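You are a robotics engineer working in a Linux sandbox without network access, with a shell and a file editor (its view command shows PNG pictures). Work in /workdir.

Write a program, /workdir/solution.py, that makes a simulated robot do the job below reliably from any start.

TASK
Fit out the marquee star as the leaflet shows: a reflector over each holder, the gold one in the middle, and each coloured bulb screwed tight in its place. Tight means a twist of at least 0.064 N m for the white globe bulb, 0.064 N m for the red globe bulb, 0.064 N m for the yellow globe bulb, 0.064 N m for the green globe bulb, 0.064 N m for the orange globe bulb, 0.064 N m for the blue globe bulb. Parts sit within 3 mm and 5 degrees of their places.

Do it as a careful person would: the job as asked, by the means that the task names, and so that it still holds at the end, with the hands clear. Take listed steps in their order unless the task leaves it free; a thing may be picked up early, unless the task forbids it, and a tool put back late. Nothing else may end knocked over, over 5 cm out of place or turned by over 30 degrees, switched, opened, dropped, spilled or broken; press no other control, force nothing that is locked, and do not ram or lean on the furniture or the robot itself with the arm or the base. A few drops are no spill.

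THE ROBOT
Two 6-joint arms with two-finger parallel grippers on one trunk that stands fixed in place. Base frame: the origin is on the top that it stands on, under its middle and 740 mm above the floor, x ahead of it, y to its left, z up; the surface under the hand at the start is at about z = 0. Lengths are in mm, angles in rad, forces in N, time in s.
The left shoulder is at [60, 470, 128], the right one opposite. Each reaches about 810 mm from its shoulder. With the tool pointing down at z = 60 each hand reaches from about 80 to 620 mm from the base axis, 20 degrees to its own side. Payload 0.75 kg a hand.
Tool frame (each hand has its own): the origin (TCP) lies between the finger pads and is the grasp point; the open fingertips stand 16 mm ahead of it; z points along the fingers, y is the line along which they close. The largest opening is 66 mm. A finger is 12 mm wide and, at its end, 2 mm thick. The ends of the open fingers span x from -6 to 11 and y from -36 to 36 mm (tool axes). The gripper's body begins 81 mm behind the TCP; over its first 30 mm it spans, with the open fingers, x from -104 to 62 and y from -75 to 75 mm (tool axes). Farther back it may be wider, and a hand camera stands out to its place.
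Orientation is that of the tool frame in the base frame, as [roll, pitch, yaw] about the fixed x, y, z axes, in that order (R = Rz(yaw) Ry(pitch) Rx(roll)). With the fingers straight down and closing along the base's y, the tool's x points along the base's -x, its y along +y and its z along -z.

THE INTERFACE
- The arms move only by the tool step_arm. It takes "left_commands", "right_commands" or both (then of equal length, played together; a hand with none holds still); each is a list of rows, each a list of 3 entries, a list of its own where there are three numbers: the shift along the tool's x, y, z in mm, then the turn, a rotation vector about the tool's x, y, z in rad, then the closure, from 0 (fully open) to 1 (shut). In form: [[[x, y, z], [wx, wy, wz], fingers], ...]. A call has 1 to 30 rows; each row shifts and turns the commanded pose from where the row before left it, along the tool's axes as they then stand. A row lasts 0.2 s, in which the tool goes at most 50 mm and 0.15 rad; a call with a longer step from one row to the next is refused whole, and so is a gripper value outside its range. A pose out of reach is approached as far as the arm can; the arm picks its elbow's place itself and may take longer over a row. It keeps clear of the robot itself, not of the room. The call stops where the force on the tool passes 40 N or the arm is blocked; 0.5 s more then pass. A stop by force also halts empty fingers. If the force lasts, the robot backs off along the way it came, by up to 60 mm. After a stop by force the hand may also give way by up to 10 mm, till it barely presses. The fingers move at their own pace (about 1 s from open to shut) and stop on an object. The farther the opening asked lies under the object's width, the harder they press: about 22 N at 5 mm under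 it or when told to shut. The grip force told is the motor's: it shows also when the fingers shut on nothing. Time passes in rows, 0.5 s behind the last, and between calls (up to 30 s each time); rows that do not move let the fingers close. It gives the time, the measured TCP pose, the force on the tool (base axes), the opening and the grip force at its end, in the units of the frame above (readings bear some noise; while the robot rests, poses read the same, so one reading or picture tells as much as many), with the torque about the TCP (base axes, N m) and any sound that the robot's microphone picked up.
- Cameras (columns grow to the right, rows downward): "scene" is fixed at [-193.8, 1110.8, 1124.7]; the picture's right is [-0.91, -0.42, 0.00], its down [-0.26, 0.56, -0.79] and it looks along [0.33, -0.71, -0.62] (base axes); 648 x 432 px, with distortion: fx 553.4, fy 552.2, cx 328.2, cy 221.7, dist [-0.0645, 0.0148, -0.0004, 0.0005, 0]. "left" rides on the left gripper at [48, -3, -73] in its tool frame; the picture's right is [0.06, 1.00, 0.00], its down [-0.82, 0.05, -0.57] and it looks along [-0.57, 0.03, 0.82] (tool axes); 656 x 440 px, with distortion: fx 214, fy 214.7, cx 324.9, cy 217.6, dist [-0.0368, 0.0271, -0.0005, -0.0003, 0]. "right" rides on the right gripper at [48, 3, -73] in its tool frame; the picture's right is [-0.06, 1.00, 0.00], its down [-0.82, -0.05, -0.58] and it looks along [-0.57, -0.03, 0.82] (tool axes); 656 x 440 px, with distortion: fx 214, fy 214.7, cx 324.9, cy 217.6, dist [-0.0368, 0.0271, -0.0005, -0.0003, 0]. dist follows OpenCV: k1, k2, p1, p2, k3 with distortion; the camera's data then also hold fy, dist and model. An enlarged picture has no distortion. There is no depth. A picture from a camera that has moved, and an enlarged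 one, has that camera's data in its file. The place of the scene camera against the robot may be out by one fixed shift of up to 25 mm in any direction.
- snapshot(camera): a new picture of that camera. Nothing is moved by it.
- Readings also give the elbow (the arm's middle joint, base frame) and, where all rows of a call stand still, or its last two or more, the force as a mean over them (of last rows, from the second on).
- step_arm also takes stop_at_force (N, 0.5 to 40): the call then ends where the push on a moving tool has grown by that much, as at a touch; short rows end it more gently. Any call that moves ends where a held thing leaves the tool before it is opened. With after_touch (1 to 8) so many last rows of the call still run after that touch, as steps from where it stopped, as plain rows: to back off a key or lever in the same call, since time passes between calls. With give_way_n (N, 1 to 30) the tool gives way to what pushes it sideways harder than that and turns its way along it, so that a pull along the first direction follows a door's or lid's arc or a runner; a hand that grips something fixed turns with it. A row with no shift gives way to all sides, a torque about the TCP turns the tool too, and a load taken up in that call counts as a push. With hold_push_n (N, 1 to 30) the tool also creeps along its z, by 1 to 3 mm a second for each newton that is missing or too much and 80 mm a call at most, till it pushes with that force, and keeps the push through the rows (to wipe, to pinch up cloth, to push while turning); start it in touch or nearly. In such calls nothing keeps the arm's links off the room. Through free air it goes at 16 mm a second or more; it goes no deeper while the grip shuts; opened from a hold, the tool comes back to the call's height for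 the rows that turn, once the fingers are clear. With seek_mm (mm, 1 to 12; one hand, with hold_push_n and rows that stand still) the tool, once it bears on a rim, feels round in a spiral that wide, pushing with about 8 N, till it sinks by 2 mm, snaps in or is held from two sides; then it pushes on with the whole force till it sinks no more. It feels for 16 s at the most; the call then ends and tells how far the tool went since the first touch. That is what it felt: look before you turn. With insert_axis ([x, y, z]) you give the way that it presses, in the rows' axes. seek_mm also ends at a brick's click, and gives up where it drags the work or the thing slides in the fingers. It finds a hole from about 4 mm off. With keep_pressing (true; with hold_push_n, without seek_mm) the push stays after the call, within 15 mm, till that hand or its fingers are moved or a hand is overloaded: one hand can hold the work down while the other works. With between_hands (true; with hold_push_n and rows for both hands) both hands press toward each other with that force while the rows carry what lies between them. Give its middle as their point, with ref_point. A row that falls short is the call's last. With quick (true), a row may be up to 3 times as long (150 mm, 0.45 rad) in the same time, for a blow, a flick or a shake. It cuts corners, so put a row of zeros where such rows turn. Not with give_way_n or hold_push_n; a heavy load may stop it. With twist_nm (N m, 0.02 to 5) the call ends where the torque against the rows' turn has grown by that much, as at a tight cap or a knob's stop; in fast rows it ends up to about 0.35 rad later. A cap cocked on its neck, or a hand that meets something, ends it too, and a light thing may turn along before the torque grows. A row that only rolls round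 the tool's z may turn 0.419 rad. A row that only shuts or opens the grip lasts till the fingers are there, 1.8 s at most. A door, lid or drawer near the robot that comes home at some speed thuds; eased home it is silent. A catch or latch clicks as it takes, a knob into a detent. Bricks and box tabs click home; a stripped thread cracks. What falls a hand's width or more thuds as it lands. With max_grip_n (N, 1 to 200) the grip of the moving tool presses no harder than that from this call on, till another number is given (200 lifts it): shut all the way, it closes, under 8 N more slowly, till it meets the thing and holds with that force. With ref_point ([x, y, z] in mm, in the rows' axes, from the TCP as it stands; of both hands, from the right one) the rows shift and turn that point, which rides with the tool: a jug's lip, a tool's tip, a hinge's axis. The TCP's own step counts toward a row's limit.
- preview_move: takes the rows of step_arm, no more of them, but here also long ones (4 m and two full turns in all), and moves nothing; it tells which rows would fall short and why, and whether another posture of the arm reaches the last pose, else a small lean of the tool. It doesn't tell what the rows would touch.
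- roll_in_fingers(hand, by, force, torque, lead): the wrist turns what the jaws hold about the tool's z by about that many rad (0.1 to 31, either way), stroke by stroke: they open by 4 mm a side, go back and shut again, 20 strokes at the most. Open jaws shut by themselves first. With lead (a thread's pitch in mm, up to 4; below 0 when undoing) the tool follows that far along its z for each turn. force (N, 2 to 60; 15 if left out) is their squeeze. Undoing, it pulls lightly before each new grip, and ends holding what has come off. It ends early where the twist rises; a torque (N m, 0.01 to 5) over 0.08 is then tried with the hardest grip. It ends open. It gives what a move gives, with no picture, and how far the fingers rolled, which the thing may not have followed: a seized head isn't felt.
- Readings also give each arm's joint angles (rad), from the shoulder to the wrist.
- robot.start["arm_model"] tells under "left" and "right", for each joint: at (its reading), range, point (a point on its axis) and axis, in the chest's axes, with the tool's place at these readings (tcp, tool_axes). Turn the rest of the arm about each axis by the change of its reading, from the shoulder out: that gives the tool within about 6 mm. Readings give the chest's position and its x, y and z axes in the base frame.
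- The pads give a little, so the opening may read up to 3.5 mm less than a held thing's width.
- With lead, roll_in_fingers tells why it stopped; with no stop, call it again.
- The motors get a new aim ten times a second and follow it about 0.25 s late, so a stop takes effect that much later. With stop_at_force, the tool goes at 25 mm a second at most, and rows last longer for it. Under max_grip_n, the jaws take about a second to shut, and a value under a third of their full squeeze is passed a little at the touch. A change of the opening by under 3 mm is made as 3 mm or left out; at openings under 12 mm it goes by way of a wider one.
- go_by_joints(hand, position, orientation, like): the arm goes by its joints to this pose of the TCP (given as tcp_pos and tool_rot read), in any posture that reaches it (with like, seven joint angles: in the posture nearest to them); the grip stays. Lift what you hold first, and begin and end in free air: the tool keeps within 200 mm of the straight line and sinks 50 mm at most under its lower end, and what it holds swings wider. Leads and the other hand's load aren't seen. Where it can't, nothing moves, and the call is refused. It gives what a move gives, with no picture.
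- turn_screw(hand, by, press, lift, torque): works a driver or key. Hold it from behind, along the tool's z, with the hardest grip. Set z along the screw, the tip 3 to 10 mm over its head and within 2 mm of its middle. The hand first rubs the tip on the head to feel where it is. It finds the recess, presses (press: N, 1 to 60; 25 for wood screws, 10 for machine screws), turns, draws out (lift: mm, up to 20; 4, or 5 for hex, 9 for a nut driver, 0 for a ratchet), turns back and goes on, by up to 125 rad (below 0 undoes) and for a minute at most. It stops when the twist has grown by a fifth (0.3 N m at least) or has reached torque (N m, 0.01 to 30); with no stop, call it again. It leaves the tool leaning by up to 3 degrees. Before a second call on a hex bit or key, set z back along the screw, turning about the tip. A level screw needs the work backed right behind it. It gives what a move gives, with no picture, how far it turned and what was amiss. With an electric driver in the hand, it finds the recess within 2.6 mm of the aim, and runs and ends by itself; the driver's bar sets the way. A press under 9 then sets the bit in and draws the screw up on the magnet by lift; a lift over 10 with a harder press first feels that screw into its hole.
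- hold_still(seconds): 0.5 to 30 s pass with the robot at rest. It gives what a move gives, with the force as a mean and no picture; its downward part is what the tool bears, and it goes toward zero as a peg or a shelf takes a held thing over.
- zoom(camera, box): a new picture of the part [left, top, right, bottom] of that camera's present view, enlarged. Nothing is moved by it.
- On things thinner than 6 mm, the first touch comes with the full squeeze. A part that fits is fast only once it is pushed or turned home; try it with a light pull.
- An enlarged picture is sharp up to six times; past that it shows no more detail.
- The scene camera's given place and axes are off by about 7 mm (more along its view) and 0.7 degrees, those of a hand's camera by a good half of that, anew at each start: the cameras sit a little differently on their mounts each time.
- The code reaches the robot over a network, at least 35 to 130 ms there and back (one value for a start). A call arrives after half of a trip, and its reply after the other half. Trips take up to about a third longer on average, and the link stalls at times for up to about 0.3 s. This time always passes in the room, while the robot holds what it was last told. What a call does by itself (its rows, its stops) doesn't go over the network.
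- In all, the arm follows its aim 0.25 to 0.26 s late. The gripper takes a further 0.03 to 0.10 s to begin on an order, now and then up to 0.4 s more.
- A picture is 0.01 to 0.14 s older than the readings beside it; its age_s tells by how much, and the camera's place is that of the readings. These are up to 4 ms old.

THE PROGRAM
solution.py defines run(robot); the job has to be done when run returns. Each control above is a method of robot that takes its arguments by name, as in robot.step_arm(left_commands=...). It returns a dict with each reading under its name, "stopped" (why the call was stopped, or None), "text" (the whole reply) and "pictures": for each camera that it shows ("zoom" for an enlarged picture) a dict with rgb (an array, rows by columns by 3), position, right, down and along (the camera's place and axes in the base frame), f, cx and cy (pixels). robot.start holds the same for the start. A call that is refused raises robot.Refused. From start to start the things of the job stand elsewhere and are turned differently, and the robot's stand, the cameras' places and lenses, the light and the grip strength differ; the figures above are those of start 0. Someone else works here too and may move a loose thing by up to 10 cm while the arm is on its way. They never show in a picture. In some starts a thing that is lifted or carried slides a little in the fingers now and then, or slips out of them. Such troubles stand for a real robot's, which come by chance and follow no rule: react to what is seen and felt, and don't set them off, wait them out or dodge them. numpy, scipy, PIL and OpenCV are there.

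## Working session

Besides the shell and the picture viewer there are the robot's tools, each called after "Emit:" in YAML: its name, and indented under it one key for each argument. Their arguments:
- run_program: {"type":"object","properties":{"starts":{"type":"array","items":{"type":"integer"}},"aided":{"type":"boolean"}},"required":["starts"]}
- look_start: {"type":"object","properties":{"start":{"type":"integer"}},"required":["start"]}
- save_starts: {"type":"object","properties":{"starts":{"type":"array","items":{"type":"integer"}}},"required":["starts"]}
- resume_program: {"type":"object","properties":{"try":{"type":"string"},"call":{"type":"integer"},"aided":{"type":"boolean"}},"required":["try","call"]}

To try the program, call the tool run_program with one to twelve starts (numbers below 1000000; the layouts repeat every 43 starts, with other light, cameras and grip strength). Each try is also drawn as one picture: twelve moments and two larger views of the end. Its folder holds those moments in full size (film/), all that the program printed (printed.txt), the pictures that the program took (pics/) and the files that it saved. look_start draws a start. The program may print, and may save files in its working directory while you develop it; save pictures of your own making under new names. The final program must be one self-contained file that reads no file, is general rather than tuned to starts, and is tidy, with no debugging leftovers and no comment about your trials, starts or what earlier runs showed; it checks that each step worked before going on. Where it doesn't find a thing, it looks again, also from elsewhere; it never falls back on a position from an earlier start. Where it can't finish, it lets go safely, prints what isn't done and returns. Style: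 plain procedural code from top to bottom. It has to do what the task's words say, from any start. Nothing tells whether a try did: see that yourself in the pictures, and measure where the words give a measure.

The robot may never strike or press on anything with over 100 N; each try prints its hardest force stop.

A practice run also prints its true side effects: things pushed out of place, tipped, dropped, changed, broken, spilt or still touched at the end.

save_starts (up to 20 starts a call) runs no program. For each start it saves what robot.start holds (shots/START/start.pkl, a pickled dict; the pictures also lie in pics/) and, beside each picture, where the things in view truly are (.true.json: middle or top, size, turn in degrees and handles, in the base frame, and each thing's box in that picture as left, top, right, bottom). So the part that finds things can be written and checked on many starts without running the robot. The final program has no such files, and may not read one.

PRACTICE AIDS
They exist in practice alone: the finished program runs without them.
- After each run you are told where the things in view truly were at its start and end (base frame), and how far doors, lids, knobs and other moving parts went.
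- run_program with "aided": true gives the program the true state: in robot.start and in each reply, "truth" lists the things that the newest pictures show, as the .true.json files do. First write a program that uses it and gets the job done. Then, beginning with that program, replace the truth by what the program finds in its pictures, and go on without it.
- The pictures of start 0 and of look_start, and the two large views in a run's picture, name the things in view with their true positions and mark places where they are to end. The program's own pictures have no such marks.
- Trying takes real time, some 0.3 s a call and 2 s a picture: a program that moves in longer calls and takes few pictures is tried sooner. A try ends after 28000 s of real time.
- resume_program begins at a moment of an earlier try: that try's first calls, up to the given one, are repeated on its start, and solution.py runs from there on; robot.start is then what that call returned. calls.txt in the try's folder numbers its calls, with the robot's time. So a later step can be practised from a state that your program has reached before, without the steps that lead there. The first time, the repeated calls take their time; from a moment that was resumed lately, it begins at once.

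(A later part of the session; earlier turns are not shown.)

```bash
cd /workdir; cat src/a_geometry.py src/b_camera.py
```

```text
import cv2
import numpy as np
from scipy import ndimage
from scipy.spatial.transform import Rotation

HANDS = ('left', 'right')
X, Y, Z = np.eye(3)
DEG = np.pi / 180
FIFTH = 72 * DEG


def require(condition, trouble):
    if not condition:
        raise RuntimeError(trouble)


# ---------------------------------------------------------------- geometry

def frame(position=(0, 0, 0), rotvec=(0, 0, 0)):
    pose = np.eye(4)
    pose[:3, :3] = cv2.Rodrigues(np.array(rotvec, float))[0]
    pose[:3, 3] = position
    return pose


def turn(axis, angle):
    return frame(rotvec=axis * angle)


def inverse(pose):
    return np.linalg.inv(pose)


def carry(pose, points):
    return np.asarray(points) @ pose[:3, :3].T + pose[:3, 3]


def rotvec_of(pose):
    return Rotation.from_matrix(pose[:3, :3]).as_rotvec()


def norm(vectors):
    return np.linalg.norm(vectors, axis=-1)


def unit(vectors):
    return vectors / (norm(vectors)[..., None] + 1e-12)


def heading(angle):
    return np.stack([np.cos(angle), np.sin(angle), np.zeros_like(angle)], -1)


def angle_between(a, b):
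    return np.arccos(np.clip(unit(a) @ unit(b), -1, 1))


def tilt_of(pose):
    return angle_between(pose[:3, 2], Z)


def raised(pose, height):
    return frame(Z * height) @ pose


def swing(a, b):
    """The shortest turn that takes direction a to direction b."""
    return turn(unit(np.cross(a, b)), angle_between(a, b))


def tool_pose(position, yaw=0.0, lean=0.0):
    """Fingers down; with lean > 0 they point toward the heading yaw and the camera dips."""
    return frame(position, Z * yaw) @ turn(Y, np.pi - lean)


def lines(starts, ends, count, margin=0.06):
    share = np.linspace(margin, 1 - margin, count)[:, None]
    return starts[:, None] * (1 - share) + ends[:, None] * share


# ---------------------------------------------------------------- the arms

SHOULDER = {'left': np.array([60, 470, 127.8]), 'right': np.array([60, -470, 127.8])}
UPPER_ARM, FOREARM, HAND_LENGTH = 305.87, 300.0, 199.8
OPEN = 66.0
LOWEST = np.array([-2.6, -1.3, 0.4, -2.2, 0.25, -2.97])
HIGHEST = np.array([2.6, 1.35, 2.75, 2.2, 2.12, 2.97])

# The joints are soft: how far an aim has to lead its joint against friction, how far the joint
# sags per N m of load, and by how much its resting place scatters (rad).
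STICTION = np.array([2.5, 19.0, 7.5, 1.2, 3.2, 3.0]) * 1e-3
SAG = np.array([2.95, 1.6, 14.0, 7.0]) * 1e-3
SCATTER = np.array([1.3, 2.5, 3.0, 1.8, 2.2, 2.2]) * 1e-3

# One estimate holds all that the pictures correct. Per arm: joint offsets, droop under gravity,
# base shift, tool shift and turn, and joint slack, which holds only near the present posture.
# Then x, y and yaw of the star and of the board.
OFFSET, DROOP, BASE, TOOL, SLACK = slice(0, 6), slice(6, 10), slice(10, 13), slice(13, 19), slice(19, 25)
ARM = {'left': slice(0, 25), 'right': slice(25, 50)}
STAR, BOARD = slice(50, 53), slice(53, 56)
SLACK_SPREAD = np.array([0.12, 0.12, 0.15, 0.3, 0.3, 0.3]) * DEG
ARM_SPREAD = np.r_[np.full(6, 2.5 * DEG), np.array([0.4, 0.5, 1.0, 1.0]) * DEG, np.full(3, 1.5),
                   np.full(3, 1.0), np.full(3, 0.4 * DEG), SLACK_SPREAD]

belief = {}
arms = {}


def other_hand(hand):
    return HANDS[hand == 'left']


def links(hand, q):
    """Frames of the shoulder, the elbow, the wrist and the tool."""
    shoulder = frame(SHOULDER[hand], Z * q[0]) @ turn(Y, q[1])
    elbow = shoulder @ frame(Z * UPPER_ARM, Y * q[2])
    wrist = elbow @ frame(Z * FOREARM, Z * q[3]) @ turn(Y, q[4])
    return shoulder, elbow, wrist, wrist @ frame(Z * HAND_LENGTH, Z * q[5])


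def joints_of(hand, pose):
    wrist = pose[:3, 3] - HAND_LENGTH * pose[:3, 2] - SHOULDER[hand]
    bend = np.arccos(np.clip((wrist @ wrist - UPPER_ARM ** 2 - FOREARM ** 2) / (2 * UPPER_ARM * FOREARM), -1, 1))
    yaw = np.arctan2(wrist[1], wrist[0])
    pitch = (np.arctan2(np.hypot(wrist[0], wrist[1]), wrist[2])
             - np.arctan2(FOREARM * np.sin(bend), UPPER_ARM + FOREARM * np.cos(bend)))
    rest = (turn(Z, yaw) @ turn(Y, pitch + bend))[:3, :3].T @ pose[:3, :3]
    return np.array([yaw, pitch, bend, np.arctan2(rest[1, 2], rest[0, 2]), np.arccos(np.clip(rest[2, 2], -1, 1)),
                     np.arctan2(rest[2, 1], -rest[2, 0])])


def gravity_torques(hand, q):
    """Rough load (N m) on the shoulder, elbow, forearm roll and wrist pitch."""
    shoulder, elbow, wrist, tool = links(hand, q)
    weights = np.array([carry(shoulder, Z * 150), carry(elbow, Z * 150), carry(tool, [-10, 0, -120])])
    joints = ((shoulder, 1, 0), (elbow, 1, 1), (elbow, 2, 2), (wrist, 1, 2))
    return np.array([0.009 * np.cross(link[:3, axis], Z) @ (weights[first:] - link[:3, 3]).sum(0)
                     for link, axis, first in joints])


def joint_errors(errors, torques):
    total = errors[OFFSET] + errors[SLACK]
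    total[1:5] += errors[DROOP] * torques
    return total


def true_pose(hand, q=None, state=None, torques=None):
    """Where the tool really is at the joint readings q."""
    q = arms[hand]['q'] if q is None else q
    errors = (belief['mean'] if state is None else state)[ARM[hand]]
    torques = gravity_torques(hand, q) if torques is None else torques
    tool = links(hand, q + joint_errors(errors, torques))[3]
    return frame(errors[BASE]) @ tool @ frame(*errors[TOOL].reshape(2, 3))


def readings_for(hand, pose):
    """The joint readings at which the tool really is at this pose."""
    errors = belief['mean'][ARM[hand]]
    q = joints_of(hand, frame(-errors[BASE]) @ pose @ inverse(frame(*errors[TOOL].reshape(2, 3))))
    return q - joint_errors(errors, gravity_torques(hand, q - errors[OFFSET]))


def joint_room(q):
    """How far a posture is from the limits and the singular postures; negative beyond them."""
    wrist_radius = UPPER_ARM * np.sin(q[1]) + FOREARM * np.sin(q[1] + q[2])
    return min(np.minimum(q - LOWEST, HIGHEST - q).min(), (wrist_radius - 80) / 200)


def read_pose(reply, hand):
    return frame(reply[hand + '_tcp_pos'], Rotation.from_euler('xyz', reply[hand + '_tool_rot']).as_rotvec())


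def note(reply):
    """Takes over the readings of a reply. What is known of the slack fades as an arm travels."""
    for hand in HANDS:
        arm = arms[hand]
        q = joints_of(hand, read_pose(reply, hand))
        kept = np.exp(-np.abs(q - arm.get('q', q)) @ [2, 2, 2, 1, 1, 0.5])
        fade = np.ones(len(belief['mean']))
        fade[ARM[hand]][SLACK] = kept
        fresh = np.zeros(len(fade))
        fresh[ARM[hand]][SLACK] = (1 - kept ** 2) * SLACK_SPREAD ** 2
        belief['mean'] = belief['mean'] * fade
        belief['cov'] = belief['cov'] * np.outer(fade, fade) + np.diag(fresh)
        arm.update(q=q, reply=reply, width=reply[hand + '_grip_width'])
    return reply


def sag_at(hand, q):
    return arms[hand]['drag'][:, 0] - np.r_[0, SAG * gravity_torques(hand, q), 0]


def friction_scale(hand, q):
    """The shoulder's friction grows with its load."""
    return np.r_[1, 0.47 + 0.076 * abs(gravity_torques(hand, q)[0]), 1, 1, 1, 1]


def forget_aim(hand):
    """After a call that moved the aim by itself, the aim is taken to be where the arm is."""
    arm = arms[hand]
    arm['drag'][:, 0] = 0
    arm['aim'] = arm['q'] + sag_at(hand, arm['q'])
    arm['drag_cov'][:, 0, 0] += STICTION ** 2
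    arm['adrift'] = True


def anchor(robot, hand):
    """Sets the arm's aim to a known pose; only in free air."""
    arm = arms[hand]
    forget_aim(hand)
    pose = links(hand, arm['aim'])[3]
    try:
        note(robot.go_by_joints(hand=hand, position=pose[:3, 3].tolist(), like=list(arm['reply'][hand + '_joint angles']),
                                orientation=Rotation.from_matrix(pose[:3, :3]).as_euler('xyz').tolist()))
        arm['adrift'] = False
    except robot.Refused as refusal:
        print('anchor: %s' % refusal)


def pieces(hand, a, b, step):
    """The way between two postures, cut so that no piece shifts or turns the tool by too much."""
    postures = np.linspace(a, b, 5)
    poses = [links(hand, q)[3] for q in postures]
    moves = [inverse(p) @ r for p, r in zip(poses, poses[1:])]
    count = max(max(norm(m[:3, 3]) / step, norm(rotvec_of(m)) * 320 / step) for m in moves) * 4
    return np.linspace(a, b, int(count) + 2)[1:]


def send(robot, hand, aims):
    """Sends joint aims as rows."""
    arm = arms[hand]
    aims = [q for a, b in zip([arm['aim']] + aims, aims) for q in pieces(hand, a, b, 45)]
    poses = [links(hand, q)[3] for q in [arm['aim']] + aims]
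    moves = [inverse(a) @ b for a, b in zip(poses, poses[1:])]
    rows = [[move[:3, 3].tolist(), rotvec_of(move).tolist(), arm['closure']] for move in moves]
    for first in range(0, len(rows), 30):
        stopped = note(robot.step_arm(**{hand + '_commands': rows[first:first + 30]}))['stopped']
        if stopped:
            forget_aim(hand)
        require(not stopped, stopped)
        arm['aim'] = aims[first:first + 30][-1]


def drive(robot, hand, postures, step=35):
    """Takes the joints through these readings, each aim leading its joint by what sag and friction take."""
    arm = arms[hand]
    q, aims = arm['q'], []
    scale = friction_scale(hand, q)
    sense = np.clip((arm['aim'] - q - sag_at(hand, q)) / arm['drag'][:, 1] / scale, -1, 1)
    for posture in postures:
        for goal in pieces(hand, q, posture, step):
            sense, scale = np.clip(sense + (goal - q) * 1500, -1, 1), friction_scale(hand, goal)
            aims.append(goal + sag_at(hand, goal) + sense * scale * arm['drag'][:, 1])
            q = goal
    distance = np.abs(q - arm['q']).sum()
    send(robot, hand, aims)
    if np.abs(q - arm['q']).max() > 0.1:
        forget_aim(hand)
    else:
        learn_drag(arm, sense, scale, q - arm['q'], distance)


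def learn_drag(arm, sense, scale, shortfall, distance):
    """A small Kalman filter per joint for its remaining sag and its friction."""
    for j in range(6):
        cov = arm['drag_cov'][j]
        cov += np.diag([2.0 * min(distance + 0.15, 1.0), 0.03]) * SCATTER[j] ** 2
        if abs(sense[j]) > 0.99:
            seen = np.array([1, sense[j] * scale[j]])
            gain = cov @ seen / (seen @ cov @ seen + SCATTER[j] ** 2)
            arm['drag'][j] += gain * shortfall[j]
            arm['drag'][j, 1] = np.clip(arm['drag'][j, 1], 0.6 * STICTION[j], 1.5 * STICTION[j])
            cov -= np.outer(gain, seen @ cov)


def slide(robot, hand, goal):
    """Moves the tool in a straight line."""
    start = true_pose(hand)
    move = inverse(start) @ goal
    count = int(max(norm(move[:3, 3]) / 12, norm(rotvec_of(move)) / 0.1)) + 1
    poses = [start @ frame(move[:3, 3] * s, rotvec_of(move) * s) for s in np.arange(1, count + 1) / count]
    drive(robot, hand, [readings_for(hand, pose) for pose in poses])


def miss(hand, goal, point=(0, 0, 0)):
    return carry(goal, point) - carry(true_pose(hand), point)


def final_steps(hand, goal, point):
    """The turns of the shoulder and of the wrist that take a point of the tool to its goal, and what each shifts."""
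    q, here = arms[hand]['q'], carry(true_pose(hand), point)
    joints = np.eye(6)[[1, 3, 4]]
    slopes = np.array([(carry(true_pose(hand, q + 1e-3 * joint), point) - here) * 1e3 for joint in joints])
    amounts = np.linalg.solve(slopes.T, carry(goal, point) - here)
    return amounts[0] * joints[0], amounts[1:] @ joints[1:], amounts[1:] @ slopes[1:]


def steer(robot, hand, goal, point, within):
    """Nudges the wrist until the shoulder alone will take a point to its goal; the joints give in small jerks."""
    for _ in range(10):
        _, wrist, shift = final_steps(hand, goal, point)
        if norm(shift) < within:
            return True
        wrist[np.abs(wrist) < 0.4 * np.abs(wrist).max()] = 0
        send(robot, hand, [arms[hand]['aim'] + wrist * 0.8])
    return False


def aim_to_sink(hand):
    """The present aim, with the shoulder's at the edge where it gives way downward."""
    arm = arms[hand]
    aim = arm['aim'].copy()
    edge = arm['q'] + sag_at(hand, arm['q']) + friction_scale(hand, arm['q']) * arm['drag'][:, 1]
    aim[1] = np.clip(aim[1], edge[1] - 0.003, edge[1] + 0.008)
    return aim


def sink(robot, hand, goal, point):
    """Turns the shoulder alone, so that a point of the tool comes down to the height of its goal."""
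    send(robot, hand, [aim_to_sink(hand) + final_steps(hand, goal, point)[0]])


def settle(robot, hand, goal, point, within):
    """Corrects the place of a point that rides with the tool, as far as the soft joints allow."""
    for _ in range(4):
        error = miss(hand, goal, point)
        if norm(error[:2]) > 5 or error[2] > 2.5:
            slide(robot, hand, goal)
        elif error[2] < -2.5:
            sink(robot, hand, goal, point)
        elif steer(robot, hand, frame(-Z * error[2]) @ goal, point, within) and abs(miss(hand, goal, point)[2]) < 3.5:
            break
    require(norm(miss(hand, goal, point)) < 7, 'the hand did not get to its place')


def set_grip(robot, hand, width, **options):
    arms[hand]['closure'] = float(np.clip(1 - width / OPEN, 0, 1))
    note(robot.step_arm(**{hand + '_commands': [[[0, 0, 0], [0, 0, 0], arms[hand]['closure']]]}, **options))
    return arms[hand]['width']


def wake_arms(robot):
    belief['mean'] = np.zeros(56)
    belief['cov'] = np.diag(np.r_[ARM_SPREAD, ARM_SPREAD, [500, 500, 1] * 2] ** 2)
    for hand in HANDS:
        side = 1 if hand == 'right' else -1
        lens = Rotation.from_euler('xyz', [-35.12, 0, 90 + 3.4 * side], degrees=True).as_rotvec()
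        arms[hand] = {'closure': 0.0, 'held': None, 'mount': frame([48, 3 * side, -73], lens),
                      'drag': np.stack([np.zeros(6), STICTION], 1),
                      'drag_cov': np.array([np.eye(2) * 0.02 * s ** 2 for s in STICTION])}
    note(robot.start)
    for hand in HANDS:
        anchor(robot, hand)
        arms[hand]['drag_cov'][:, 0, 0] = SCATTER ** 2


# ---------------------------------------------------------------- pictures and edges

# The three edges that outline a finger, as corners in the tool frame with the gripper open.
FINGER = np.array([[13.45, 47.35, -11.2], [8.4, 33.26, 16.7], [-1.6, 33.0, 15.7], [-20.27, 38.22, -35.2]])


def as_picture(data, hand, zoom=1.0):
    arm = arms[hand]
    return {'hand': hand, 'q': arm['q'], 'width': arm['width'], 'zoom': zoom,
            'rgb': cv2.GaussianBlur(data['rgb'].astype(np.float32), (0, 0), 0.6 + 0.1 * zoom) + 1,
            'f': np.array([data['f'], data.get('fy', data['f'])]), 'centre': np.array([data['cx'], data['cy']]) - 0.5,
            'dist': np.array(data.get('dist', np.zeros(5)), float), 'pose': true_pose(hand) @ arm['mount']}


def snap(robot, hand):
    return as_picture(robot.snapshot(camera=hand)['pictures'][hand], hand)


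def enlarge(robot, picture, point, radius):
    """An enlarged picture of what lies within radius of a point of the picture just taken."""
    height, width = picture['rgb'].shape[:2]
    middle = np.nan_to_num(project(picture, point))
    half = np.clip(radius * picture['f'][0] / norm(point - picture['pose'][:3, 3]), 45, 160) * np.array([1.48, 1])
< truncated lines 380-457 >
    return -slope[..., 0], is_wood(inner) & is_mat(outer)


def hole_edge(inner, outer, slope):
    return slope[..., 0], is_wood(outer) & (inner[..., 0] < 0.75 * outer[..., 0])


def finger_edge(inner, outer, slope):
    return slope.mean(-1), inner.max(-1) < 110


def any_edge(inner, outer, slope):
    return norm(slope) / 1.7, True


def curve_normals(pixels):
    """Outward normals of curves that run counter-clockwise round their inside."""
    along = np.gradient(pixels, axis=-2)
    return unit(np.stack([-along[..., 1], along[..., 0]], -1))


def find_edges(picture, kind, pixels, normals, reach):
    """For each pixel, how far along its normal the edge lies; NaN where there is none."""
    side = int(4 + picture['zoom'])
    count = int(2 * reach) + 1
    steps = np.arange(-count - side, count + side + 1) * 0.5
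    places = pixels[:, None] + steps[:, None] * normals[:, None]
    profile = ndimage.gaussian_filter1d(sample(picture['rgb'], places), 1.0, axis=1)
    slope = np.gradient(profile, 0.5, axis=1)[:, side:-side]
    strength, fitting = kind(profile[:, :-2 * side], profile[:, 2 * side:], slope)
    if kind is not finger_edge:
        fitting = fitting & in_view(picture, places[:, side:-side])
    before, here, after = strength[:, :-2], strength[:, 1:-1], strength[:, 2:]
    steps = steps[side + 1:-side - 1]
    peaks = (here > before) & (here >= after) & (here > 2.0) & fitting[:, 1:-1]
    scores = peaks * np.sqrt(np.abs(here)) * np.exp(-(steps / reach) ** 2)
    best = np.arange(len(pixels)), scores.argmax(1)
    fine = 0.25 * (before - after)[best] / np.minimum((before - 2 * here + after)[best], -1e-6)
    return np.where(scores[best] > 0, steps[best[1]] + fine, np.nan)


def fit_edges(model, mean, cov, reaches, start=None):
    """Moves a model's curves onto the edges in its pictures, held back by a prior.

    model(x) lists (picture, kind of edge, curves in pixels). Returns x, its covariance and,
    per entry, how many points lie on an edge and how many are in view."""
    values, vectors = np.linalg.eigh(cov)
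    root = vectors * np.sqrt(np.maximum(values, 1e-14))
    v = np.zeros(len(mean)) if start is None else np.linalg.solve(root, start - mean)

    def all_pixels(entries):
        return np.concatenate([curves.reshape(-1, 2) for _, _, curves in entries])

    for reach in reaches:
        entries = model(mean + root @ v)
        normals = [curve_normals(curves).reshape(-1, 2) for _, _, curves in entries]
        gaps, scales, shown = [], [], []
        for (picture, kind, curves), normal in zip(entries, normals):
            pixels, scale = curves.reshape(-1, 2), picture['zoom'] ** (0.5 if reach < 3 else 1)
            seen = np.isfinite(normal[:, 0]) & (kind is finger_edge or in_view(picture, pixels))
            gap = np.full(len(pixels), np.nan)
            if seen.any():
                gap[seen] = find_edges(picture, kind, pixels[seen], normal[seen], reach * scale)
            gaps.append(gap)
            scales.append(np.full(len(gap), scale))
            shown.append(seen.sum())
        here, normals, scales = all_pixels(entries), np.concatenate(normals), np.concatenate(scales)
        slopes = np.stack([((all_pixels(model(mean + root @ v + 1e-4 * column)) - here) * normals).sum(1) * 1e4
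                           for column in root.T], 1) / scales[:, None]
        gap = np.concatenate(gaps) / scales
        used = np.isfinite(gap) & np.isfinite(slopes).all(1)
        gap, slopes, step = np.where(used, gap, 0), np.where(used[:, None], slopes, 0), np.zeros(len(v))
        for spread in reach * np.array([1.0, 0.5, 0.3, 0.2, 0.2]):
            weights = used / (1 + ((gap - slopes @ step) / spread) ** 2) ** 1.5 / (2 * spread) ** 2
            information = slopes.T @ (slopes * weights[:, None]) + np.eye(len(v))
            step = np.linalg.solve(information, slopes.T @ (weights * gap) - v)
        v = v + step
    close = np.split(used & (np.abs(gap - slopes @ step) < 0.7), np.cumsum([len(g) for g in gaps])[:-1])
    counts = np.array([[part.sum() for part in close], shown]).T
    return mean + root @ v, root @ np.linalg.inv(information) @ root.T, counts


def calibrate_mount(hand, pictures):
    """Finds where the camera sits on the gripper from the outline of the open fingers."""
    picture = dict(pictures[0], rgb=np.max([p['rgb'] for p in pictures], 0))
    corners = finger_corners(OPEN)
    edges = lines(corners[:, :-1].reshape(-1, 3), corners[:, 1:].reshape(-1, 3), 12, 0.15)
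    mount = arms[hand]['mount']
    normals = curve_normals(project(picture, edges, mount))
    shifts = np.mgrid[-14:15, -14:15, -14:15:2].reshape(3, -1).T
    pixels = project(picture, edges[:, ::2] - shifts[:, None, None], mount)
    light = ndimage.gaussian_filter(np.log(picture['rgb'].mean(2) + 15), 1.3)
    contrast = sample(light, pixels + 2 * normals[:, ::2]) - sample(light, pixels - 2 * normals[:, ::2])
    start = np.r_[shifts[np.clip(contrast, -0.3, 0.5).sum((1, 2)).argmax()], 0, 0, 0]

    def moved(x):
        return frame(x[:3]) @ mount @ frame(rotvec=x[3:])

    x, _, counts = fit_edges(lambda x: [(picture, finger_edge, project(picture, edges, moved(x)))], np.zeros(6),
                             np.diag(np.r_[[6.0] * 3, [0.35 * DEG] * 3] ** 2), (4, 2.5, 1.5, 1.5), start)
    arms[hand]['mount'] = moved(x)
    for picture in pictures:
        picture.pop('clear', None)
    return counts[0, 0] > 0.5 * counts[0, 1]


# ---------------------------------------------------------------- the star and the board

FACE_Z, RIM_Z, HOLDER_Z, MAT_Z, RACK_Z = 36.8, 40.7, 51.7, 11.2, 26.0
HOLDER_RADIUS, RACK_HOLE_RADIUS = 9.8, 6.3

# In the star's frame x points to the hanger. Holder 0 is the middle one, the others run counter-clockwise.
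STAR_CORNERS = heading(np.arange(10) * 36 * DEG) * np.array([146.0, 74.0] * 5)[:, None]
HOLDERS = np.vstack([np.zeros(3), heading(np.arange(5) * FIFTH) * 81.8]) + Z * HOLDER_Z
HANGER = X * 158
COLOURS = ('white', 'red', 'yellow', 'green', 'orange', 'blue')
METALS = ('gold',) + ('silver',) * 5

SQUARE = np.array([[1, -1, 0], [1, 1, 0], [-1, 1, 0], [-1, -1, 0]])
BOARD_FROM_STAR = np.array([21.7, 0, 0])
MAT_HALF, RACK_HALF = np.array([154, 364, 0]), np.array([124.7, 16.75, 0])
RACKS = np.array([[0, -214.7, 0], [0, -319.7, 0]])
RACK_HOLES = (RACKS[:, None] + np.outer([-95, 0, 95], X)).reshape(-1, 3) + Z * RACK_Z
CIRCLE, RING = heading(np.linspace(0, 2 * np.pi, 17)), heading(np.linspace(0, 2 * np.pi, 29))

# The parts: each a dict with kind, colour, pose (its z is the part's axis) and seat, its pose on the star or None.
things = []


def is_seated(thing):
    return thing['kind'] == 'reflector' and thing['seat'] is not None


def placed(part, state=None):
    x, y, yaw = (belief['mean'] if state is None else state)[part]
    return frame([x, y, 0], Z * yaw)


def wall_edges(corners, eye, z_from_inside, z_from_outside, count):
    """The outline of a low wall: its foot or its top, by the side that the camera is on."""
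    ends = np.roll(corners, -1, 0)
    inside = np.cross(ends - corners, eye - corners)[:, 2] > 0
    return lines(corners, ends, count) + np.where(inside, z_from_inside, z_from_outside)[:, None, None] * Z


def landmarks(eye, state):
    """The kinds of edge of the star, of its reflectors and of the board, each with its curves."""
    star, board = placed(STAR, state), placed(BOARD, state)
    over_star, over_board = carry(inverse(star), eye), carry(inverse(board), eye)
    away = HOLDERS - over_star
    far_halves = heading(np.arctan2(away[:, 1], away[:, 0])[:, None] + np.linspace(-1.6, 1.6, 13))
    rims = [carry(thing['seat'], RING * radius) for thing in things if is_seated(thing) for radius in (RIM_OUTER, RIM_INNER)]
    racks = [wall_edges(rack + SQUARE * RACK_HALF, over_board, RACK_Z, MAT_Z, 12) for rack in RACKS]
    of_star = ((star_edge, wall_edges(STAR_CORNERS, over_star, FACE_Z, RIM_Z, 16)),
               (holder_edge, HOLDERS[:, None] + HOLDER_RADIUS * far_halves),
               (any_edge, np.reshape(rims, (-1, len(RING), 3))))
    of_board = ((mat_edge, wall_edges(SQUARE * MAT_HALF, over_board, MAT_Z, MAT_Z, 50)),
                (rack_edge, np.concatenate(racks)), (hole_edge, RACK_HOLES[:, None] + RACK_HOLE_RADIUS * CIRCLE))
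    for _, curves in of_star:
        curves[unit(over_star - curves)[..., 2] < 0.25] = np.nan
    return ([(kind, carry(star, curves)) for kind, curves in of_star]
            + [(kind, carry(board, curves)) for kind, curves in of_board])


def without_things(picture, hide):
    """The picture with those things masked out as well."""
    mask = clear_view(picture).copy()
    for thing in hide:
        for points in body_of(thing):
            pixels = project(picture, carry(thing['pose'], points))
            if np.isfinite(pixels).all():
                cv2.fillConvexPoly(mask, cv2.convexHull(np.int32(pixels.round())), 0)
    return dict(picture, clear=mask)


def masked_for(picture):
    """For each kind of landmark, the picture without the things that hide it."""
    bare, over_reflectors = (without_things(picture, [t for t in things if not (keep and is_seated(t))]) for keep in (0, 1))
    return [bare, over_reflectors, over_reflectors, bare, bare, bare]


def camera_pose(picture, state=None):
    return true_pose(picture['hand'], picture['q'], state) @ arms[picture['hand']]['mount']


def fit_landmarks(picture, start, star_spread, reaches, kinds=None):
    """The estimate that fits a picture best, searched from a start; and the counts of edge points."""
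    hand, masked = picture['hand'], masked_for(picture)[:kinds]
    cov = belief['cov'].copy()
    cov[ARM[hand], ARM[hand]][SLACK, SLACK] += np.diag(SLACK_SPREAD ** 2) * 0.2
    cov[STAR, STAR] += np.diag([star_spread, star_spread, star_spread / 130]) ** 2
    free = np.r_[ARM[hand], STAR, BOARD]
    prior = cov[np.ix_(free, free)]

    def model(x):
        state = belief['mean'].copy()
        state[free] = x
        camera = camera_pose(picture, state)
        return [(shown, kind, project(shown, curves, camera))
                for shown, (kind, curves) in zip(masked, landmarks(camera[:3, 3], state))]

    rough = fit_edges(lambda x: [entry for entry in model(x) if entry[1] is not any_edge],
                      belief['mean'][free], prior, reaches, start[free])[0] if reaches else start[free]
    x, posterior, counts = fit_edges(model, belief['mean'][free], prior, (2.5, 1.5), rough)
    gain = np.linalg.solve(prior, cov[free]).T
    cov -= gain @ (prior - posterior) @ gain.T
    return {'mean': belief['mean'] + gain @ (x - belief['mean'][free]), 'cov': (cov + cov.T) / 2}, counts


def nudged_star(picture, state):
    """The state with the star shifted and turned a little, to where its edges suit a picture best."""
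    camera, masked = camera_pose(picture, state), masked_for(picture)
    shifts, best = spots_round(np.zeros(3), 12, 1.5), (-np.inf,)
    for yaw in np.arange(-4, 5, 2) * DEG:
        turned = state.copy()
        turned[STAR] += Z * yaw
        score = sum(evidence(shown, project(shown, curves + shifts[:, None, None], camera))
                    for shown, (_, curves) in zip(masked[:3], landmarks(camera[:3, 3], turned)))
        turned[STAR] += shifts[score.argmax()]
        best = max(best, (score.max(), turned), key=lambda entry: entry[0])
    return best[1]


def shifted_star(picture, state):
    """The state with the star wherever in a picture a white star with a red rim fits best."""
    cell, corner = 3.0, np.array([-50.0, -600.0])
    ground = np.dstack([*(np.mgrid[:300, :400] * cell + corner[:, None, None]), np.full((300, 400), FACE_Z)])
    pixels = project(picture, ground, camera_pose(picture, state))
    colours, seen = sample(picture['rgb'], pixels), in_view(picture, pixels)
    white, red = np.float32(is_white(colours) & seen), np.float32(is_red(colours) & seen)
    best = (-np.inf,)
    for yaw in state[STAR][2] + np.arange(-36, 36, 4) * DEG:
        shape = np.zeros((121, 121), np.uint8)
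        cv2.fillPoly(shape, [np.int32(carry(turn(Z, yaw), STAR_CORNERS)[:, 1::-1] / cell + 60.5)], 1)
        rim = np.float32(cv2.dilate(shape, np.ones((3, 3), np.uint8), iterations=4) - shape)
        score = cv2.filter2D(white, -1, shape - 2 * rim) + cv2.filter2D(red, -1, rim - shape)
        at = np.unravel_index(score.argmax(), score.shape)
        best = max(best, (score[at], *(np.array(at) * cell + corner), yaw))
    shifted = state.copy()
    shifted[STAR] = best[1:]
    return shifted


def locate(picture):
    """Corrects the estimate by the landmarks in a picture; where the star's do not fit, it may have been pushed."""
    estimate, counts = fit_landmarks(picture, belief['mean'], 0.1, (9, 4))
    for search, spread, reaches in ((nudged_star, 6, ()), (shifted_star, 40, (20, 10, 5))):
        found, shown = counts[:3].sum(0)
        if shown < 40 or found > 0.6 * shown:
            break
        other, more = fit_landmarks(picture, search(picture, estimate['mean']), spread, reaches)
        if more[:3, 0].sum() > max(1.3 * found + 12, 0.5 * more[:3, 1].sum()) and more[:, 0].sum() > counts[:, 0].sum() + 12:
            say('star moved', other['mean'][STAR] - belief['mean'][STAR], counts[:3].ravel(), more[:3].ravel())  # DEV
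            estimate, counts = other, more
    belief.update(estimate)
    picture['pose'] = camera_pose(picture)
    return counts


def catch_star(picture):
    """Searches a whole picture for the star; tells whether it is there."""
    estimate, counts = fit_landmarks(picture, shifted_star(picture, belief['mean']), 0, (20, 10, 5), kinds=1)
    if counts[0, 0] < max(70, 0.7 * counts[0, 1]):
        return False
    belief.update(estimate)
    picture['pose'] = camera_pose(picture)
    return True


def find_hanger(picture):
    """Turns the star's frame to the point with the hanger's black mark; tells whether the picture shows it."""
    spots = np.array([[r, side, FACE_Z] for r in (120, 124, 128, 132) for side in (-1.5, 1.5)])
    pixels = project(picture, np.array([carry(placed(STAR) @ turn(Z, k * FIFTH), spots) for k in range(5)]))
    light = np.log(sample(picture['rgb'], pixels)[..., 1]).mean(1)
    light[~in_view(picture, pixels).all(1)] = np.inf
    darkest, second, _, fourth, _ = np.sort(light)
    if np.isinf(fourth) or second - darkest < 0.3:
        return False
    belief['mean'][STAR][2] += light.argmin() * FIFTH
    return True


def doubt_star(shift):
    """Allows for the star having been pushed along by about so many mm."""
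    belief['cov'][STAR, STAR] += np.diag([shift, shift, shift / 150]) ** 2


def expect_board():
    """Looks for the board under the star from now on."""
    belief['mean'][BOARD] = belief['mean'][STAR] + placed(STAR)[:3, :3] @ BOARD_FROM_STAR
    belief['cov'][BOARD] = belief['cov'][STAR]
    belief['cov'][:, BOARD] = belief['cov'][:, STAR]
    belief['cov'][BOARD, BOARD] += np.diag([10, 10, 0.03]) ** 2
```

```bash
cd /workdir; sed -n 24,106p src/b_camera.py; cat src/c_things.py
```

```text
    middle = np.nan_to_num(project(picture, point))
    half = np.clip(radius * picture['f'][0] / norm(point - picture['pose'][:3, 3]), 45, 160) * np.array([1.48, 1])
    middle = np.clip(middle, half, [width, height] - half)
    box = np.r_[middle - half, middle + half].round().astype(int).tolist()
    data = robot.zoom(camera=picture['hand'], box=box)['pictures']['zoom']
    return as_picture(data, picture['hand'], data['f'] / picture['f'][0])


def project(picture, points, pose=None):
    """Pixels of points; NaN for those behind the camera or far outside its view."""
    pose = picture['pose'] if pose is None else pose
    local = (points - pose[:3, 3]) @ pose[:3, :3]
    depth = np.where(local[..., 2] > 0.4 * norm(local), local[..., 2], np.nan)
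    x, y = local[..., 0] / depth, local[..., 1] / depth
    k1, k2, p1, p2 = picture['dist'][:4]
    r2 = x * x + y * y
    radial = 1 + r2 * (k1 + r2 * k2)
    return np.stack([x * radial + 2 * p1 * x * y + p2 * (r2 + 2 * x * x),
                     y * radial + p1 * (r2 + 2 * y * y) + 2 * p2 * x * y], -1) * picture['f'] + picture['centre']


def sample(image, pixels):
    flat = np.nan_to_num(pixels, nan=-9).reshape(-1, 2).astype(np.float32)
    padded = np.resize(flat, (len(flat) // 1000 + 1, 1000, 2))
    values = cv2.remap(image, padded, None, cv2.INTER_LINEAR, borderMode=cv2.BORDER_REPLICATE)
    return values.reshape(-1, *image.shape[2:])[:len(flat)].reshape(pixels.shape[:-1] + image.shape[2:])


def finger_corners(width):
    corners = FINGER - Y * (OPEN - min(width, OPEN)) / 2
    return np.array([corners, corners[::-1] * [1, -1, 1]])


def clear_view(picture):
    """A mask of the pixels that the hand's own fingers do not cover."""
    if 'clear' not in picture:
        mask = np.ones(picture['rgb'].shape[:2], np.uint8)
        right, left = project(picture, finger_corners(picture['width']), arms[picture['hand']]['mount'])
        for (far, tip, heel, low), side in ((right, 1), (left[::-1], -1)):
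            outline = [far, tip, heel, low + 3 * (low - heel), [side * 9000, 9000], [side * 9000, far[1] - 150]]
            cv2.fillPoly(mask, [np.int32(outline)], 0)
        mask[[0, -1]] = mask[:, [0, -1]] = 0
        picture['clear'] = cv2.erode(mask, np.ones((3, 3), np.uint8), iterations=int(2 + picture['zoom']))
    return picture['clear']


def in_view(picture, pixels):
    return sample(clear_view(picture), pixels) > 0


def is_white(rgb):
    return (rgb.min(-1) > 0.55 * rgb.max(-1)) & (rgb[..., 1] > 80)


def is_red(rgb):
    return (rgb[..., 0] > 1.6 * rgb[..., 1]) & (rgb[..., 1] < 1.6 * rgb[..., 2]) & (rgb[..., 0] > 35)


def is_wood(rgb):
    return (rgb[..., 0] > 1.45 * rgb[..., 2]) & (rgb[..., 0] < 1.8 * rgb[..., 1]) & (rgb[..., 1] > 1.1 * rgb[..., 2])


def is_mat(rgb):
    return (rgb[..., 0] < 1.25 * rgb[..., 2]) & (rgb[..., 2] < 1.6 * rgb[..., 0]) & (rgb.max(-1) < 150)


# Kinds of edge: from the colours inside and outside and the slope across, its strength and whether it is one.
def star_edge(inner, outer, slope):
    return -slope[..., 1], is_white(inner) & is_red(outer)


def holder_edge(inner, outer, slope):
    return slope[..., 0], (inner.max(-1) < 70) & (outer[..., 0] > 2 * inner[..., 0]) & ~is_red(inner)


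def mat_edge(inner, outer, slope):
    return slope[..., 0], is_mat(inner) & is_wood(outer)


def rack_edge(inner, outer, slope):
    return -slope[..., 0], is_wood(inner) & is_mat(outer)




# ---------------------------------------------------------------- bulbs and reflectors

# A bulb's origin is the middle of its globe, and its cap points along -z.
GLOBE, COLLAR_END, CAP_END = 19.8, 23.9, 35.8
# The collar and the cap, each as the radii and depths of the circles that bound it.
COLLAR, CAP = np.array([[9.0, 18.5], [9.0, COLLAR_END]]), np.array([[5.85, 24.5], [5.85, 33.0], [4.0, CAP_END]])
# A reflector's origin is the middle of its rim, and its bowl opens along +z.
RIM_OUTER, RIM_INNER, BOWL_DEPTH = 25.0, 22.5, 17.0
# Radius and depth of the rim's two edges, the foot of the inner wall, the hole and the foot of the outer wall.
BOWL_CIRCLES = [(RIM_OUTER, 0), (RIM_INNER, 0), (RIM_INNER, 7.25), (10.5, 13.0), (RIM_OUTER, 9.3)]

BALL = np.concatenate([CIRCLE * np.cos(a) + Z * np.sin(a) for a in np.linspace(-1.4, 1.4, 8)])


def body_of(thing):
    """Convex clouds of points that cover a thing with a little to spare, in its own frame."""
    if thing['kind'] == 'bulb':
        return BALL * (GLOBE + 2.5), np.vstack([CIRCLE * 11 - Z * 20, CIRCLE * 8 - Z * (CAP_END + 1)])
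    return (np.vstack([CIRCLE * (RIM_OUTER + 2) + Z * 2, CIRCLE * (RIM_OUTER + 2) - Z * BOWL_DEPTH]),)


def limbs(centres, eye, radius=GLOBE, count=48):
    """The outlines of balls as the eye sees them."""
    distance, toward = norm(eye - centres)[:, None, None], unit(eye - centres)[:, None]
    across = unit(np.cross([0.6, 0.8, 0], toward))
    ring = heading(np.linspace(0, 2 * np.pi, count))
    ring = ring[:, :1] * across + ring[:, 1:2] * np.cross(toward, across)
    return centres[:, None] + radius * (ring * np.sqrt(np.abs(1 - (radius / distance) ** 2)) + toward * radius / distance)


def behind_globe(points, eye):
    sight = points - eye
    return norm(eye + sight * np.clip(-(sight @ eye) / (sight ** 2).sum(-1), 0, 1)[..., None]) < GLOBE + 0.4


def behind_collar(points, eye):
    crossing = points + (eye - points) * (-COLLAR_END - points[..., 2:]) / np.maximum(eye[2] - points[..., 2:], 1e-3)
    return (points[..., 2] < -COLLAR_END - 0.1) & (norm(crossing[..., :2]) < COLLAR[0, 0] + 0.3)


def stem_outline(eye):
    """The outline of a bulb's collar and cap for an eye in the bulb's frame; NaN where the bulb hides it."""
    facing, curves = np.arctan2(eye[1], eye[0]), []
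    for circles in (COLLAR, CAP):
        (radius, top), (_, bottom) = circles[:2]
        half = np.arccos(radius / max(np.hypot(eye[0], eye[1]), radius))
        left, right = radius * heading(facing + np.array([-half, half]))
        curves += list(lines(np.array([left - Z * top, right - Z * bottom]),
                             np.array([left - Z * bottom, right - Z * top]), 15))
        side, round_end = heading(facing + np.pi / 2), np.linspace(-1.25, 1.25, 15)[:, None]
        outwards = np.sin(round_end) * side + np.cos(round_end) * unit(np.cross(side, eye + Z * bottom))
        farthest = circles[(norm(outwards[:, :2])[:, None] * circles[:, 0] - outwards[:, 2:] * circles[:, 1]).argmax(1)]
        curves.append(unit(outwards * [1, 1, 0]) * farthest[:, :1] - Z * farthest[:, 1:])
    curves = np.array(curves)
    curves[behind_globe(curves, eye) | behind_collar(curves, eye)] = np.nan
    return curves


def bowl_outline(eye):
    """The circles that a reflector shows to an eye in its frame; NaN where its own wall hides them."""
    ring = heading(np.arctan2(eye[1], eye[0]) + np.linspace(0, 2 * np.pi, 36))
    curves = np.array([ring * radius - Z * depth for radius, depth in BOWL_CIRCLES])
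    at_rim = norm(curves + (eye - curves) * (-curves[..., 2:] / np.maximum(eye[2] - curves[..., 2:], 1)))
    curves[2:4][at_rim[2:4] > RIM_INNER - 0.7] = np.nan
    curves[4][at_rim[4] < RIM_OUTER + 0.7] = np.nan
    return curves


def outline(kind, pose, picture):
    """The edges that a thing at this pose shows in a picture, as entries for fit_edges."""
    camera = inverse(pose) @ picture['pose']
    eye = camera[:3, 3]
    curves = [limbs(np.zeros((1, 3)), eye), stem_outline(eye)] if kind == 'bulb' else [bowl_outline(eye)]
    return [(picture, any_edge, project(picture, points, camera)) for points in curves]


def fit_thing(kind, pose, pictures, shift, tilt, reaches):
    """Refines a pose that is known to within shift (mm) and tilt (rad); also gives the counts of edge points.

    The pose is that in the last picture; in each of the others it may be a little shifted."""
    def moved(x):
        return frame(x[:3]) @ pose @ frame(rotvec=np.r_[x[3:5], 0])

    def model(x):
        shifts = np.r_[x[5:], 0, 0, 0].reshape(-1, 3)
        return [entry for picture, by in zip(pictures, shifts) for entry in outline(kind, frame(by) @ moved(x), picture)]

    spread = np.r_[np.broadcast_to(shift, 3), tilt, tilt, np.full(3 * len(pictures) - 3, 2.0)]
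    x, _, counts = fit_edges(model, np.zeros(len(spread)), np.diag(spread ** 2), reaches)
    return moved(x), counts.reshape(len(pictures), -1, 2).sum(0)


def slopes_of(image):
    """Which way the edges of an image run, as doubled angles; and their energy."""
    dx, dy = cv2.Sobel(image, -1, 1, 0) / 8, cv2.Sobel(image, -1, 0, 1) / 8
    return np.dstack([(dx * dx - dy * dy).sum(2), 2 * (dx * dy).sum(2)]), (dx * dx + dy * dy).sum(2)


def grain(image, seen, blur):
    """The directions of an image's edges, spread out, weak and strong edges counting nearly alike."""
    doubled, energy = slopes_of(image)
    return cv2.GaussianBlur(np.float32(doubled * (seen / (energy + 25))[..., None]), (0, 0), blur)


def fine_grain(picture):
    """The directions of a picture's edges, kept sharp, down to faint ones."""
    doubled, energy = (cv2.GaussianBlur(part, (0, 0), 0.5 * picture['zoom']) for part in slopes_of(picture['rgb']))
    return doubled / (energy[..., None] + 10)


def alignment(directions, pixels):
    """For each point of curves, how well the curve runs along an edge there."""
    x, y = np.moveaxis(curve_normals(pixels), -1, 0)
    local = sample(directions, pixels)
    return local[..., 0] * (x * x - y * y) + local[..., 1] * 2 * x * y


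def evidence(picture, pixels):
    """How well curves (..., curve, point, 2) run along the edges of a picture."""
    if 'grain' not in picture:
        picture['grain'] = grain(picture['rgb'], clear_view(picture), 1.3 * picture['zoom'])
    return np.nansum(alignment(picture['grain'], pixels), (-1, -2))


# Heights and tilts (degrees) at which a reflector comes to rest against something.
LEANS_ON_BOARD, LEANS_ON_STAR = ((22.5, 25), (23, 32), (23, 41), (33, 27), (36, 45)), ((56, 12), (59, 27), (63, 16), (63, 40))


def likely_reflectors(pictures, poses, shifts):
    """Of these poses of a reflector, each with the best of these shifts, the five that suit the pictures' edges best."""
    rated = []
    for pose in poses:
        score = 0
        for picture in pictures:
            curves = carry(pose, bowl_outline(carry(inverse(pose), picture['pose'][:3, 3]))[:, ::2])
            score = score + evidence(picture, project(picture, curves + shifts[:, None, None]))
        rated.append((score.max(), frame(shifts[score.argmax()]) @ pose))
    return [pose for _, pose in sorted(rated, key=lambda entry: -entry[0])[:5]]


def search_reflector(pictures, near, span=14):
    """The pose of a reflector that lies flat or leans near a point, and the share of its edges that were found."""
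    floors, leans = ((FACE_Z, HOLDER_Z), LEANS_ON_STAR) if near[2] > 45 else ((0, MAT_Z), LEANS_ON_BOARD)
    lies = [(floor + BOWL_DEPTH, 0, 0) for floor in floors]
    lies += [(height, tilt * DEG, way * DEG) for height, tilt in leans for way in range(0, 360, 24)]
    poses = [frame([near[0], near[1], height], heading(way) * tilt) for height, tilt, way in lies]
    fits = [fit_thing('reflector', pose, pictures, 3, 0.15, (4, 2.5, 1.5, 1, 1))
            for pose in likely_reflectors(pictures, poses, spots_round(np.zeros(3), span, 2))]
    pose, counts = max(fits, key=lambda fit: fit[1][0, 0])
    return pose, counts[0, 0] / max(counts[0, 1], 60)


# Per bulb colour: the range of hue (degrees) and of saturation.
TINTS = {'white': (-180, 180, 0.0, 0.36), 'red': (-20, 11, 0.65, 1), 'orange': (13, 30, 0.79, 1),
         'yellow': (35, 65, 0.74, 1), 'green': (85, 175, 0.3, 1), 'blue': (-165, -110, 0.42, 1)}


def has_tint(rgb, colour):
    hsv = cv2.cvtColor(np.float32(rgb).reshape(-1, 1, 3), cv2.COLOR_RGB2HSV).reshape(rgb.shape)
    hue = (hsv[..., 0] + 180) % 360 - 180
    low, high, least, most = TINTS[colour]
    return ((hue > low) & (hue < high) & (hsv[..., 1] >= least) & (hsv[..., 1] <= most)
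            & (hsv[..., 2] > (105 if colour == 'white' else 45)))


def tint_at(picture, colour, pixels):
    if colour not in picture:
        picture[colour] = np.float32(has_tint(picture['rgb'], colour))
    return sample(picture[colour], pixels)


def tinted_share(picture, colour, centres, scales):
    """For each centre: the share of rings, scaled from a globe's outline, with that colour; and the share in view."""
    rings = [limbs(centres, picture['pose'][:3, 3], GLOBE * scale, int(16 * scale) + 1)[:, 1:] for scale in scales]
    pixels = project(picture, np.concatenate(rings, 1))
    seen = in_view(picture, pixels)
    return (tint_at(picture, colour, pixels) * seen).sum(1) / np.maximum(seen.sum(1), 1), seen.mean(1)


def globe_likeness(picture, colour, centres):
    """For each centre: the share of a globe's disc with that colour, less the share of a ring round it."""
    inside, seen = tinted_share(picture, colour, centres, (0.35, 0.8))
    return np.where(seen > 0.5, inside - tinted_share(picture, colour, centres, (1.25,))[0], np.nan)


def spots_round(centre, span, step):
    return np.mgrid[-span:span + 0.1:step, -span:span + 0.1:step, :1].reshape(3, -1).T + centre


def sharp_edges(picture, plane, span):
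    """The sights to sharp edges that run round a plane's origin at about a globe's radius, and their weights."""
    radii = np.arange(max(GLOBE - span, 5), GLOBE + span, 0.1)
    points = carry(plane, heading(np.arange(72) * 5 * DEG)[:, None] * radii[:, None])
    pixels = project(picture, points)
    dx, dy = (sample(cv2.Sobel(np.sqrt(picture['rgb']), -1, *order) / 8, pixels) for order in ((1, 0), (0, 1)))
    outwards = unit(np.gradient(pixels, axis=1))
    slope = np.nan_to_num(norm(dx * outwards[..., :1] + dy * outwards[..., 1:]) * in_view(picture, pixels))
    sharpness = slope - 0.7 * ndimage.uniform_filter1d(slope, 25, axis=1)
    peaks = (slope == ndimage.maximum_filter1d(slope, 7, axis=1)) & (sharpness > 0.04)
    peaks &= sharpness >= np.sort(sharpness * peaks, 1)[:, -5:-4]
    return unit(points[peaks] - picture['pose'][:3, 3]), np.tanh(4 * sharpness[peaks])


def fit_globe(picture, colour, near, span, depth):
    """The centre of a globe near a point, and the share of its outline that was found.

    Any three sights give a cone; the globe fills the one that most of the other sights lie on."""
    eye = picture['pose'][:3, 3]
    plane = frame(near) @ swing(Z, eye - near)
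    sights, weights = sharp_edges(picture, plane, span)
    if len(sights) < 10:
        return near, 0
    a, b, c = sights[np.random.default_rng(0).choice(len(sights), (3, 20000), p=weights / weights.sum())]
    axes = unit(np.cross(b - a, c - a))
    cosines = (axes * a).sum(1)
    distances = GLOBE * np.sign(cosines) / np.sqrt(np.maximum(1 - cosines ** 2, 1e-6))
    spots = carry(inverse(plane), eye + axes * distances[:, None])
    close = (norm(spots[:, :2]) < span) & (np.abs(spots[:, 2]) < depth)
    if not close.any():
        return near, 0
    gaps = (sights @ axes[close].T - cosines[close]) * distances[close] ** 2 / GLOBE
    support = weights @ np.exp(-(gaps / 0.22) ** 2)
    best = np.argsort(-support)[:200]
    spots = spots[close][best]
    start = spots[(support[best] + 8 * np.nan_to_num(globe_likeness(picture, colour, carry(plane, spots)))).argmax()]
    x, _, counts = fit_edges(lambda x: [(picture, any_edge, project(picture, limbs(carry(plane, x[None]), eye)))],
                             start, np.diag([1, 1, 4]) ** 2, (1.2, 1))
    return carry(plane, x), counts[0, 0] / max(counts[0, 1], 24)


def find_globe(picture, colour, near, depth=20, least_tint=0.15):
    """The centre of a globe that is at or close to a point of an enlarged picture; None if it is not there."""
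    centre, share = fit_globe(picture, colour, near, 14, depth)
    tinted = tinted_share(picture, colour, centre[None], (0.35, 0.8))[0]
    return centre if share > 0.45 and tinted >= least_tint else None


def search_globe(pictures, colour, near, span=32):
    """The centre of a globe of that colour near a point, from a picture and its enlargement; None if there is none."""
    centres = spots_round(near, span, 2)
    likeness = np.nan_to_num(globe_likeness(pictures[0], colour, centres))
    rough = fit_globe(pictures[1], colour, centres[likeness > likeness.max() - 0.04].mean(0), 16, 45)[0]
    return find_globe(pictures[1], colour, rough, 30)


def stem_scores(picture, centre, colour, axes):
    """For each axis, about how many mm of the outline of a bulb's collar and bare cap show in a picture."""
    eye = picture['pose'][:3, 3]
    sight, distance = frame(centre) @ swing(Z, eye - centre), norm(eye - centre)
    x, y, z = (axes @ sight[:3, :3]).T
    angles, which = np.unique(np.round(np.arctan2(np.hypot(x, y), z) / DEG) * DEG, return_inverse=True)
    curves = np.array([carry(turn(Y, angle), stem_outline(carry(turn(Y, -angle), Z * distance))) for angle in angles])[which]
    turned = (curves[..., 0] + 1j * curves[..., 1]) * np.exp(1j * np.arctan2(y, x))[:, None, None]
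    pixels = project(picture, carry(sight, np.stack([turned.real, turned.imag, curves[..., 2]], -1)))
    scale = picture['f'][0] / distance
    fit = alignment(fine_grain(picture), pixels) - 0.12
    fit[:, 3:] -= 1.3 * tint_at(picture, colour, pixels - 0.8 * scale * curve_normals(pixels))[:, 3:] * (colour != 'white')
    return np.nansum(fit * in_view(picture, pixels) * norm(np.gradient(pixels, axis=-2)), (1, 2)) / scale


def search_axis(pictures, centres, colour, axes, doubts=0):
    """The pose of a bulb, with one of these axes, whose globe each picture shows at its centre; and the stem's score."""
    scores = sum(stem_scores(picture, centre, colour, axes) for picture, centre in zip(pictures, centres))
    best = (scores - doubts).argmax()
    pose = frame(centres[-1]) @ swing(Z, axes[best])
    return fit_thing('bulb', pose, pictures[-1:], 0.5, 0.02, (1.5, 1))[0], scores[best]


def axes_between(least, most, spacing=1.5 * DEG):
    """Directions whose tilt from upright lies between two angles."""
    return np.vstack([heading(np.linspace(0, 2 * np.pi, int(2 * np.pi * np.sin(tilt) / spacing) + 1, endpoint=False))
                      * np.sin(tilt) + Z * np.cos(tilt) for tilt in np.arange(least, most, spacing)])
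```

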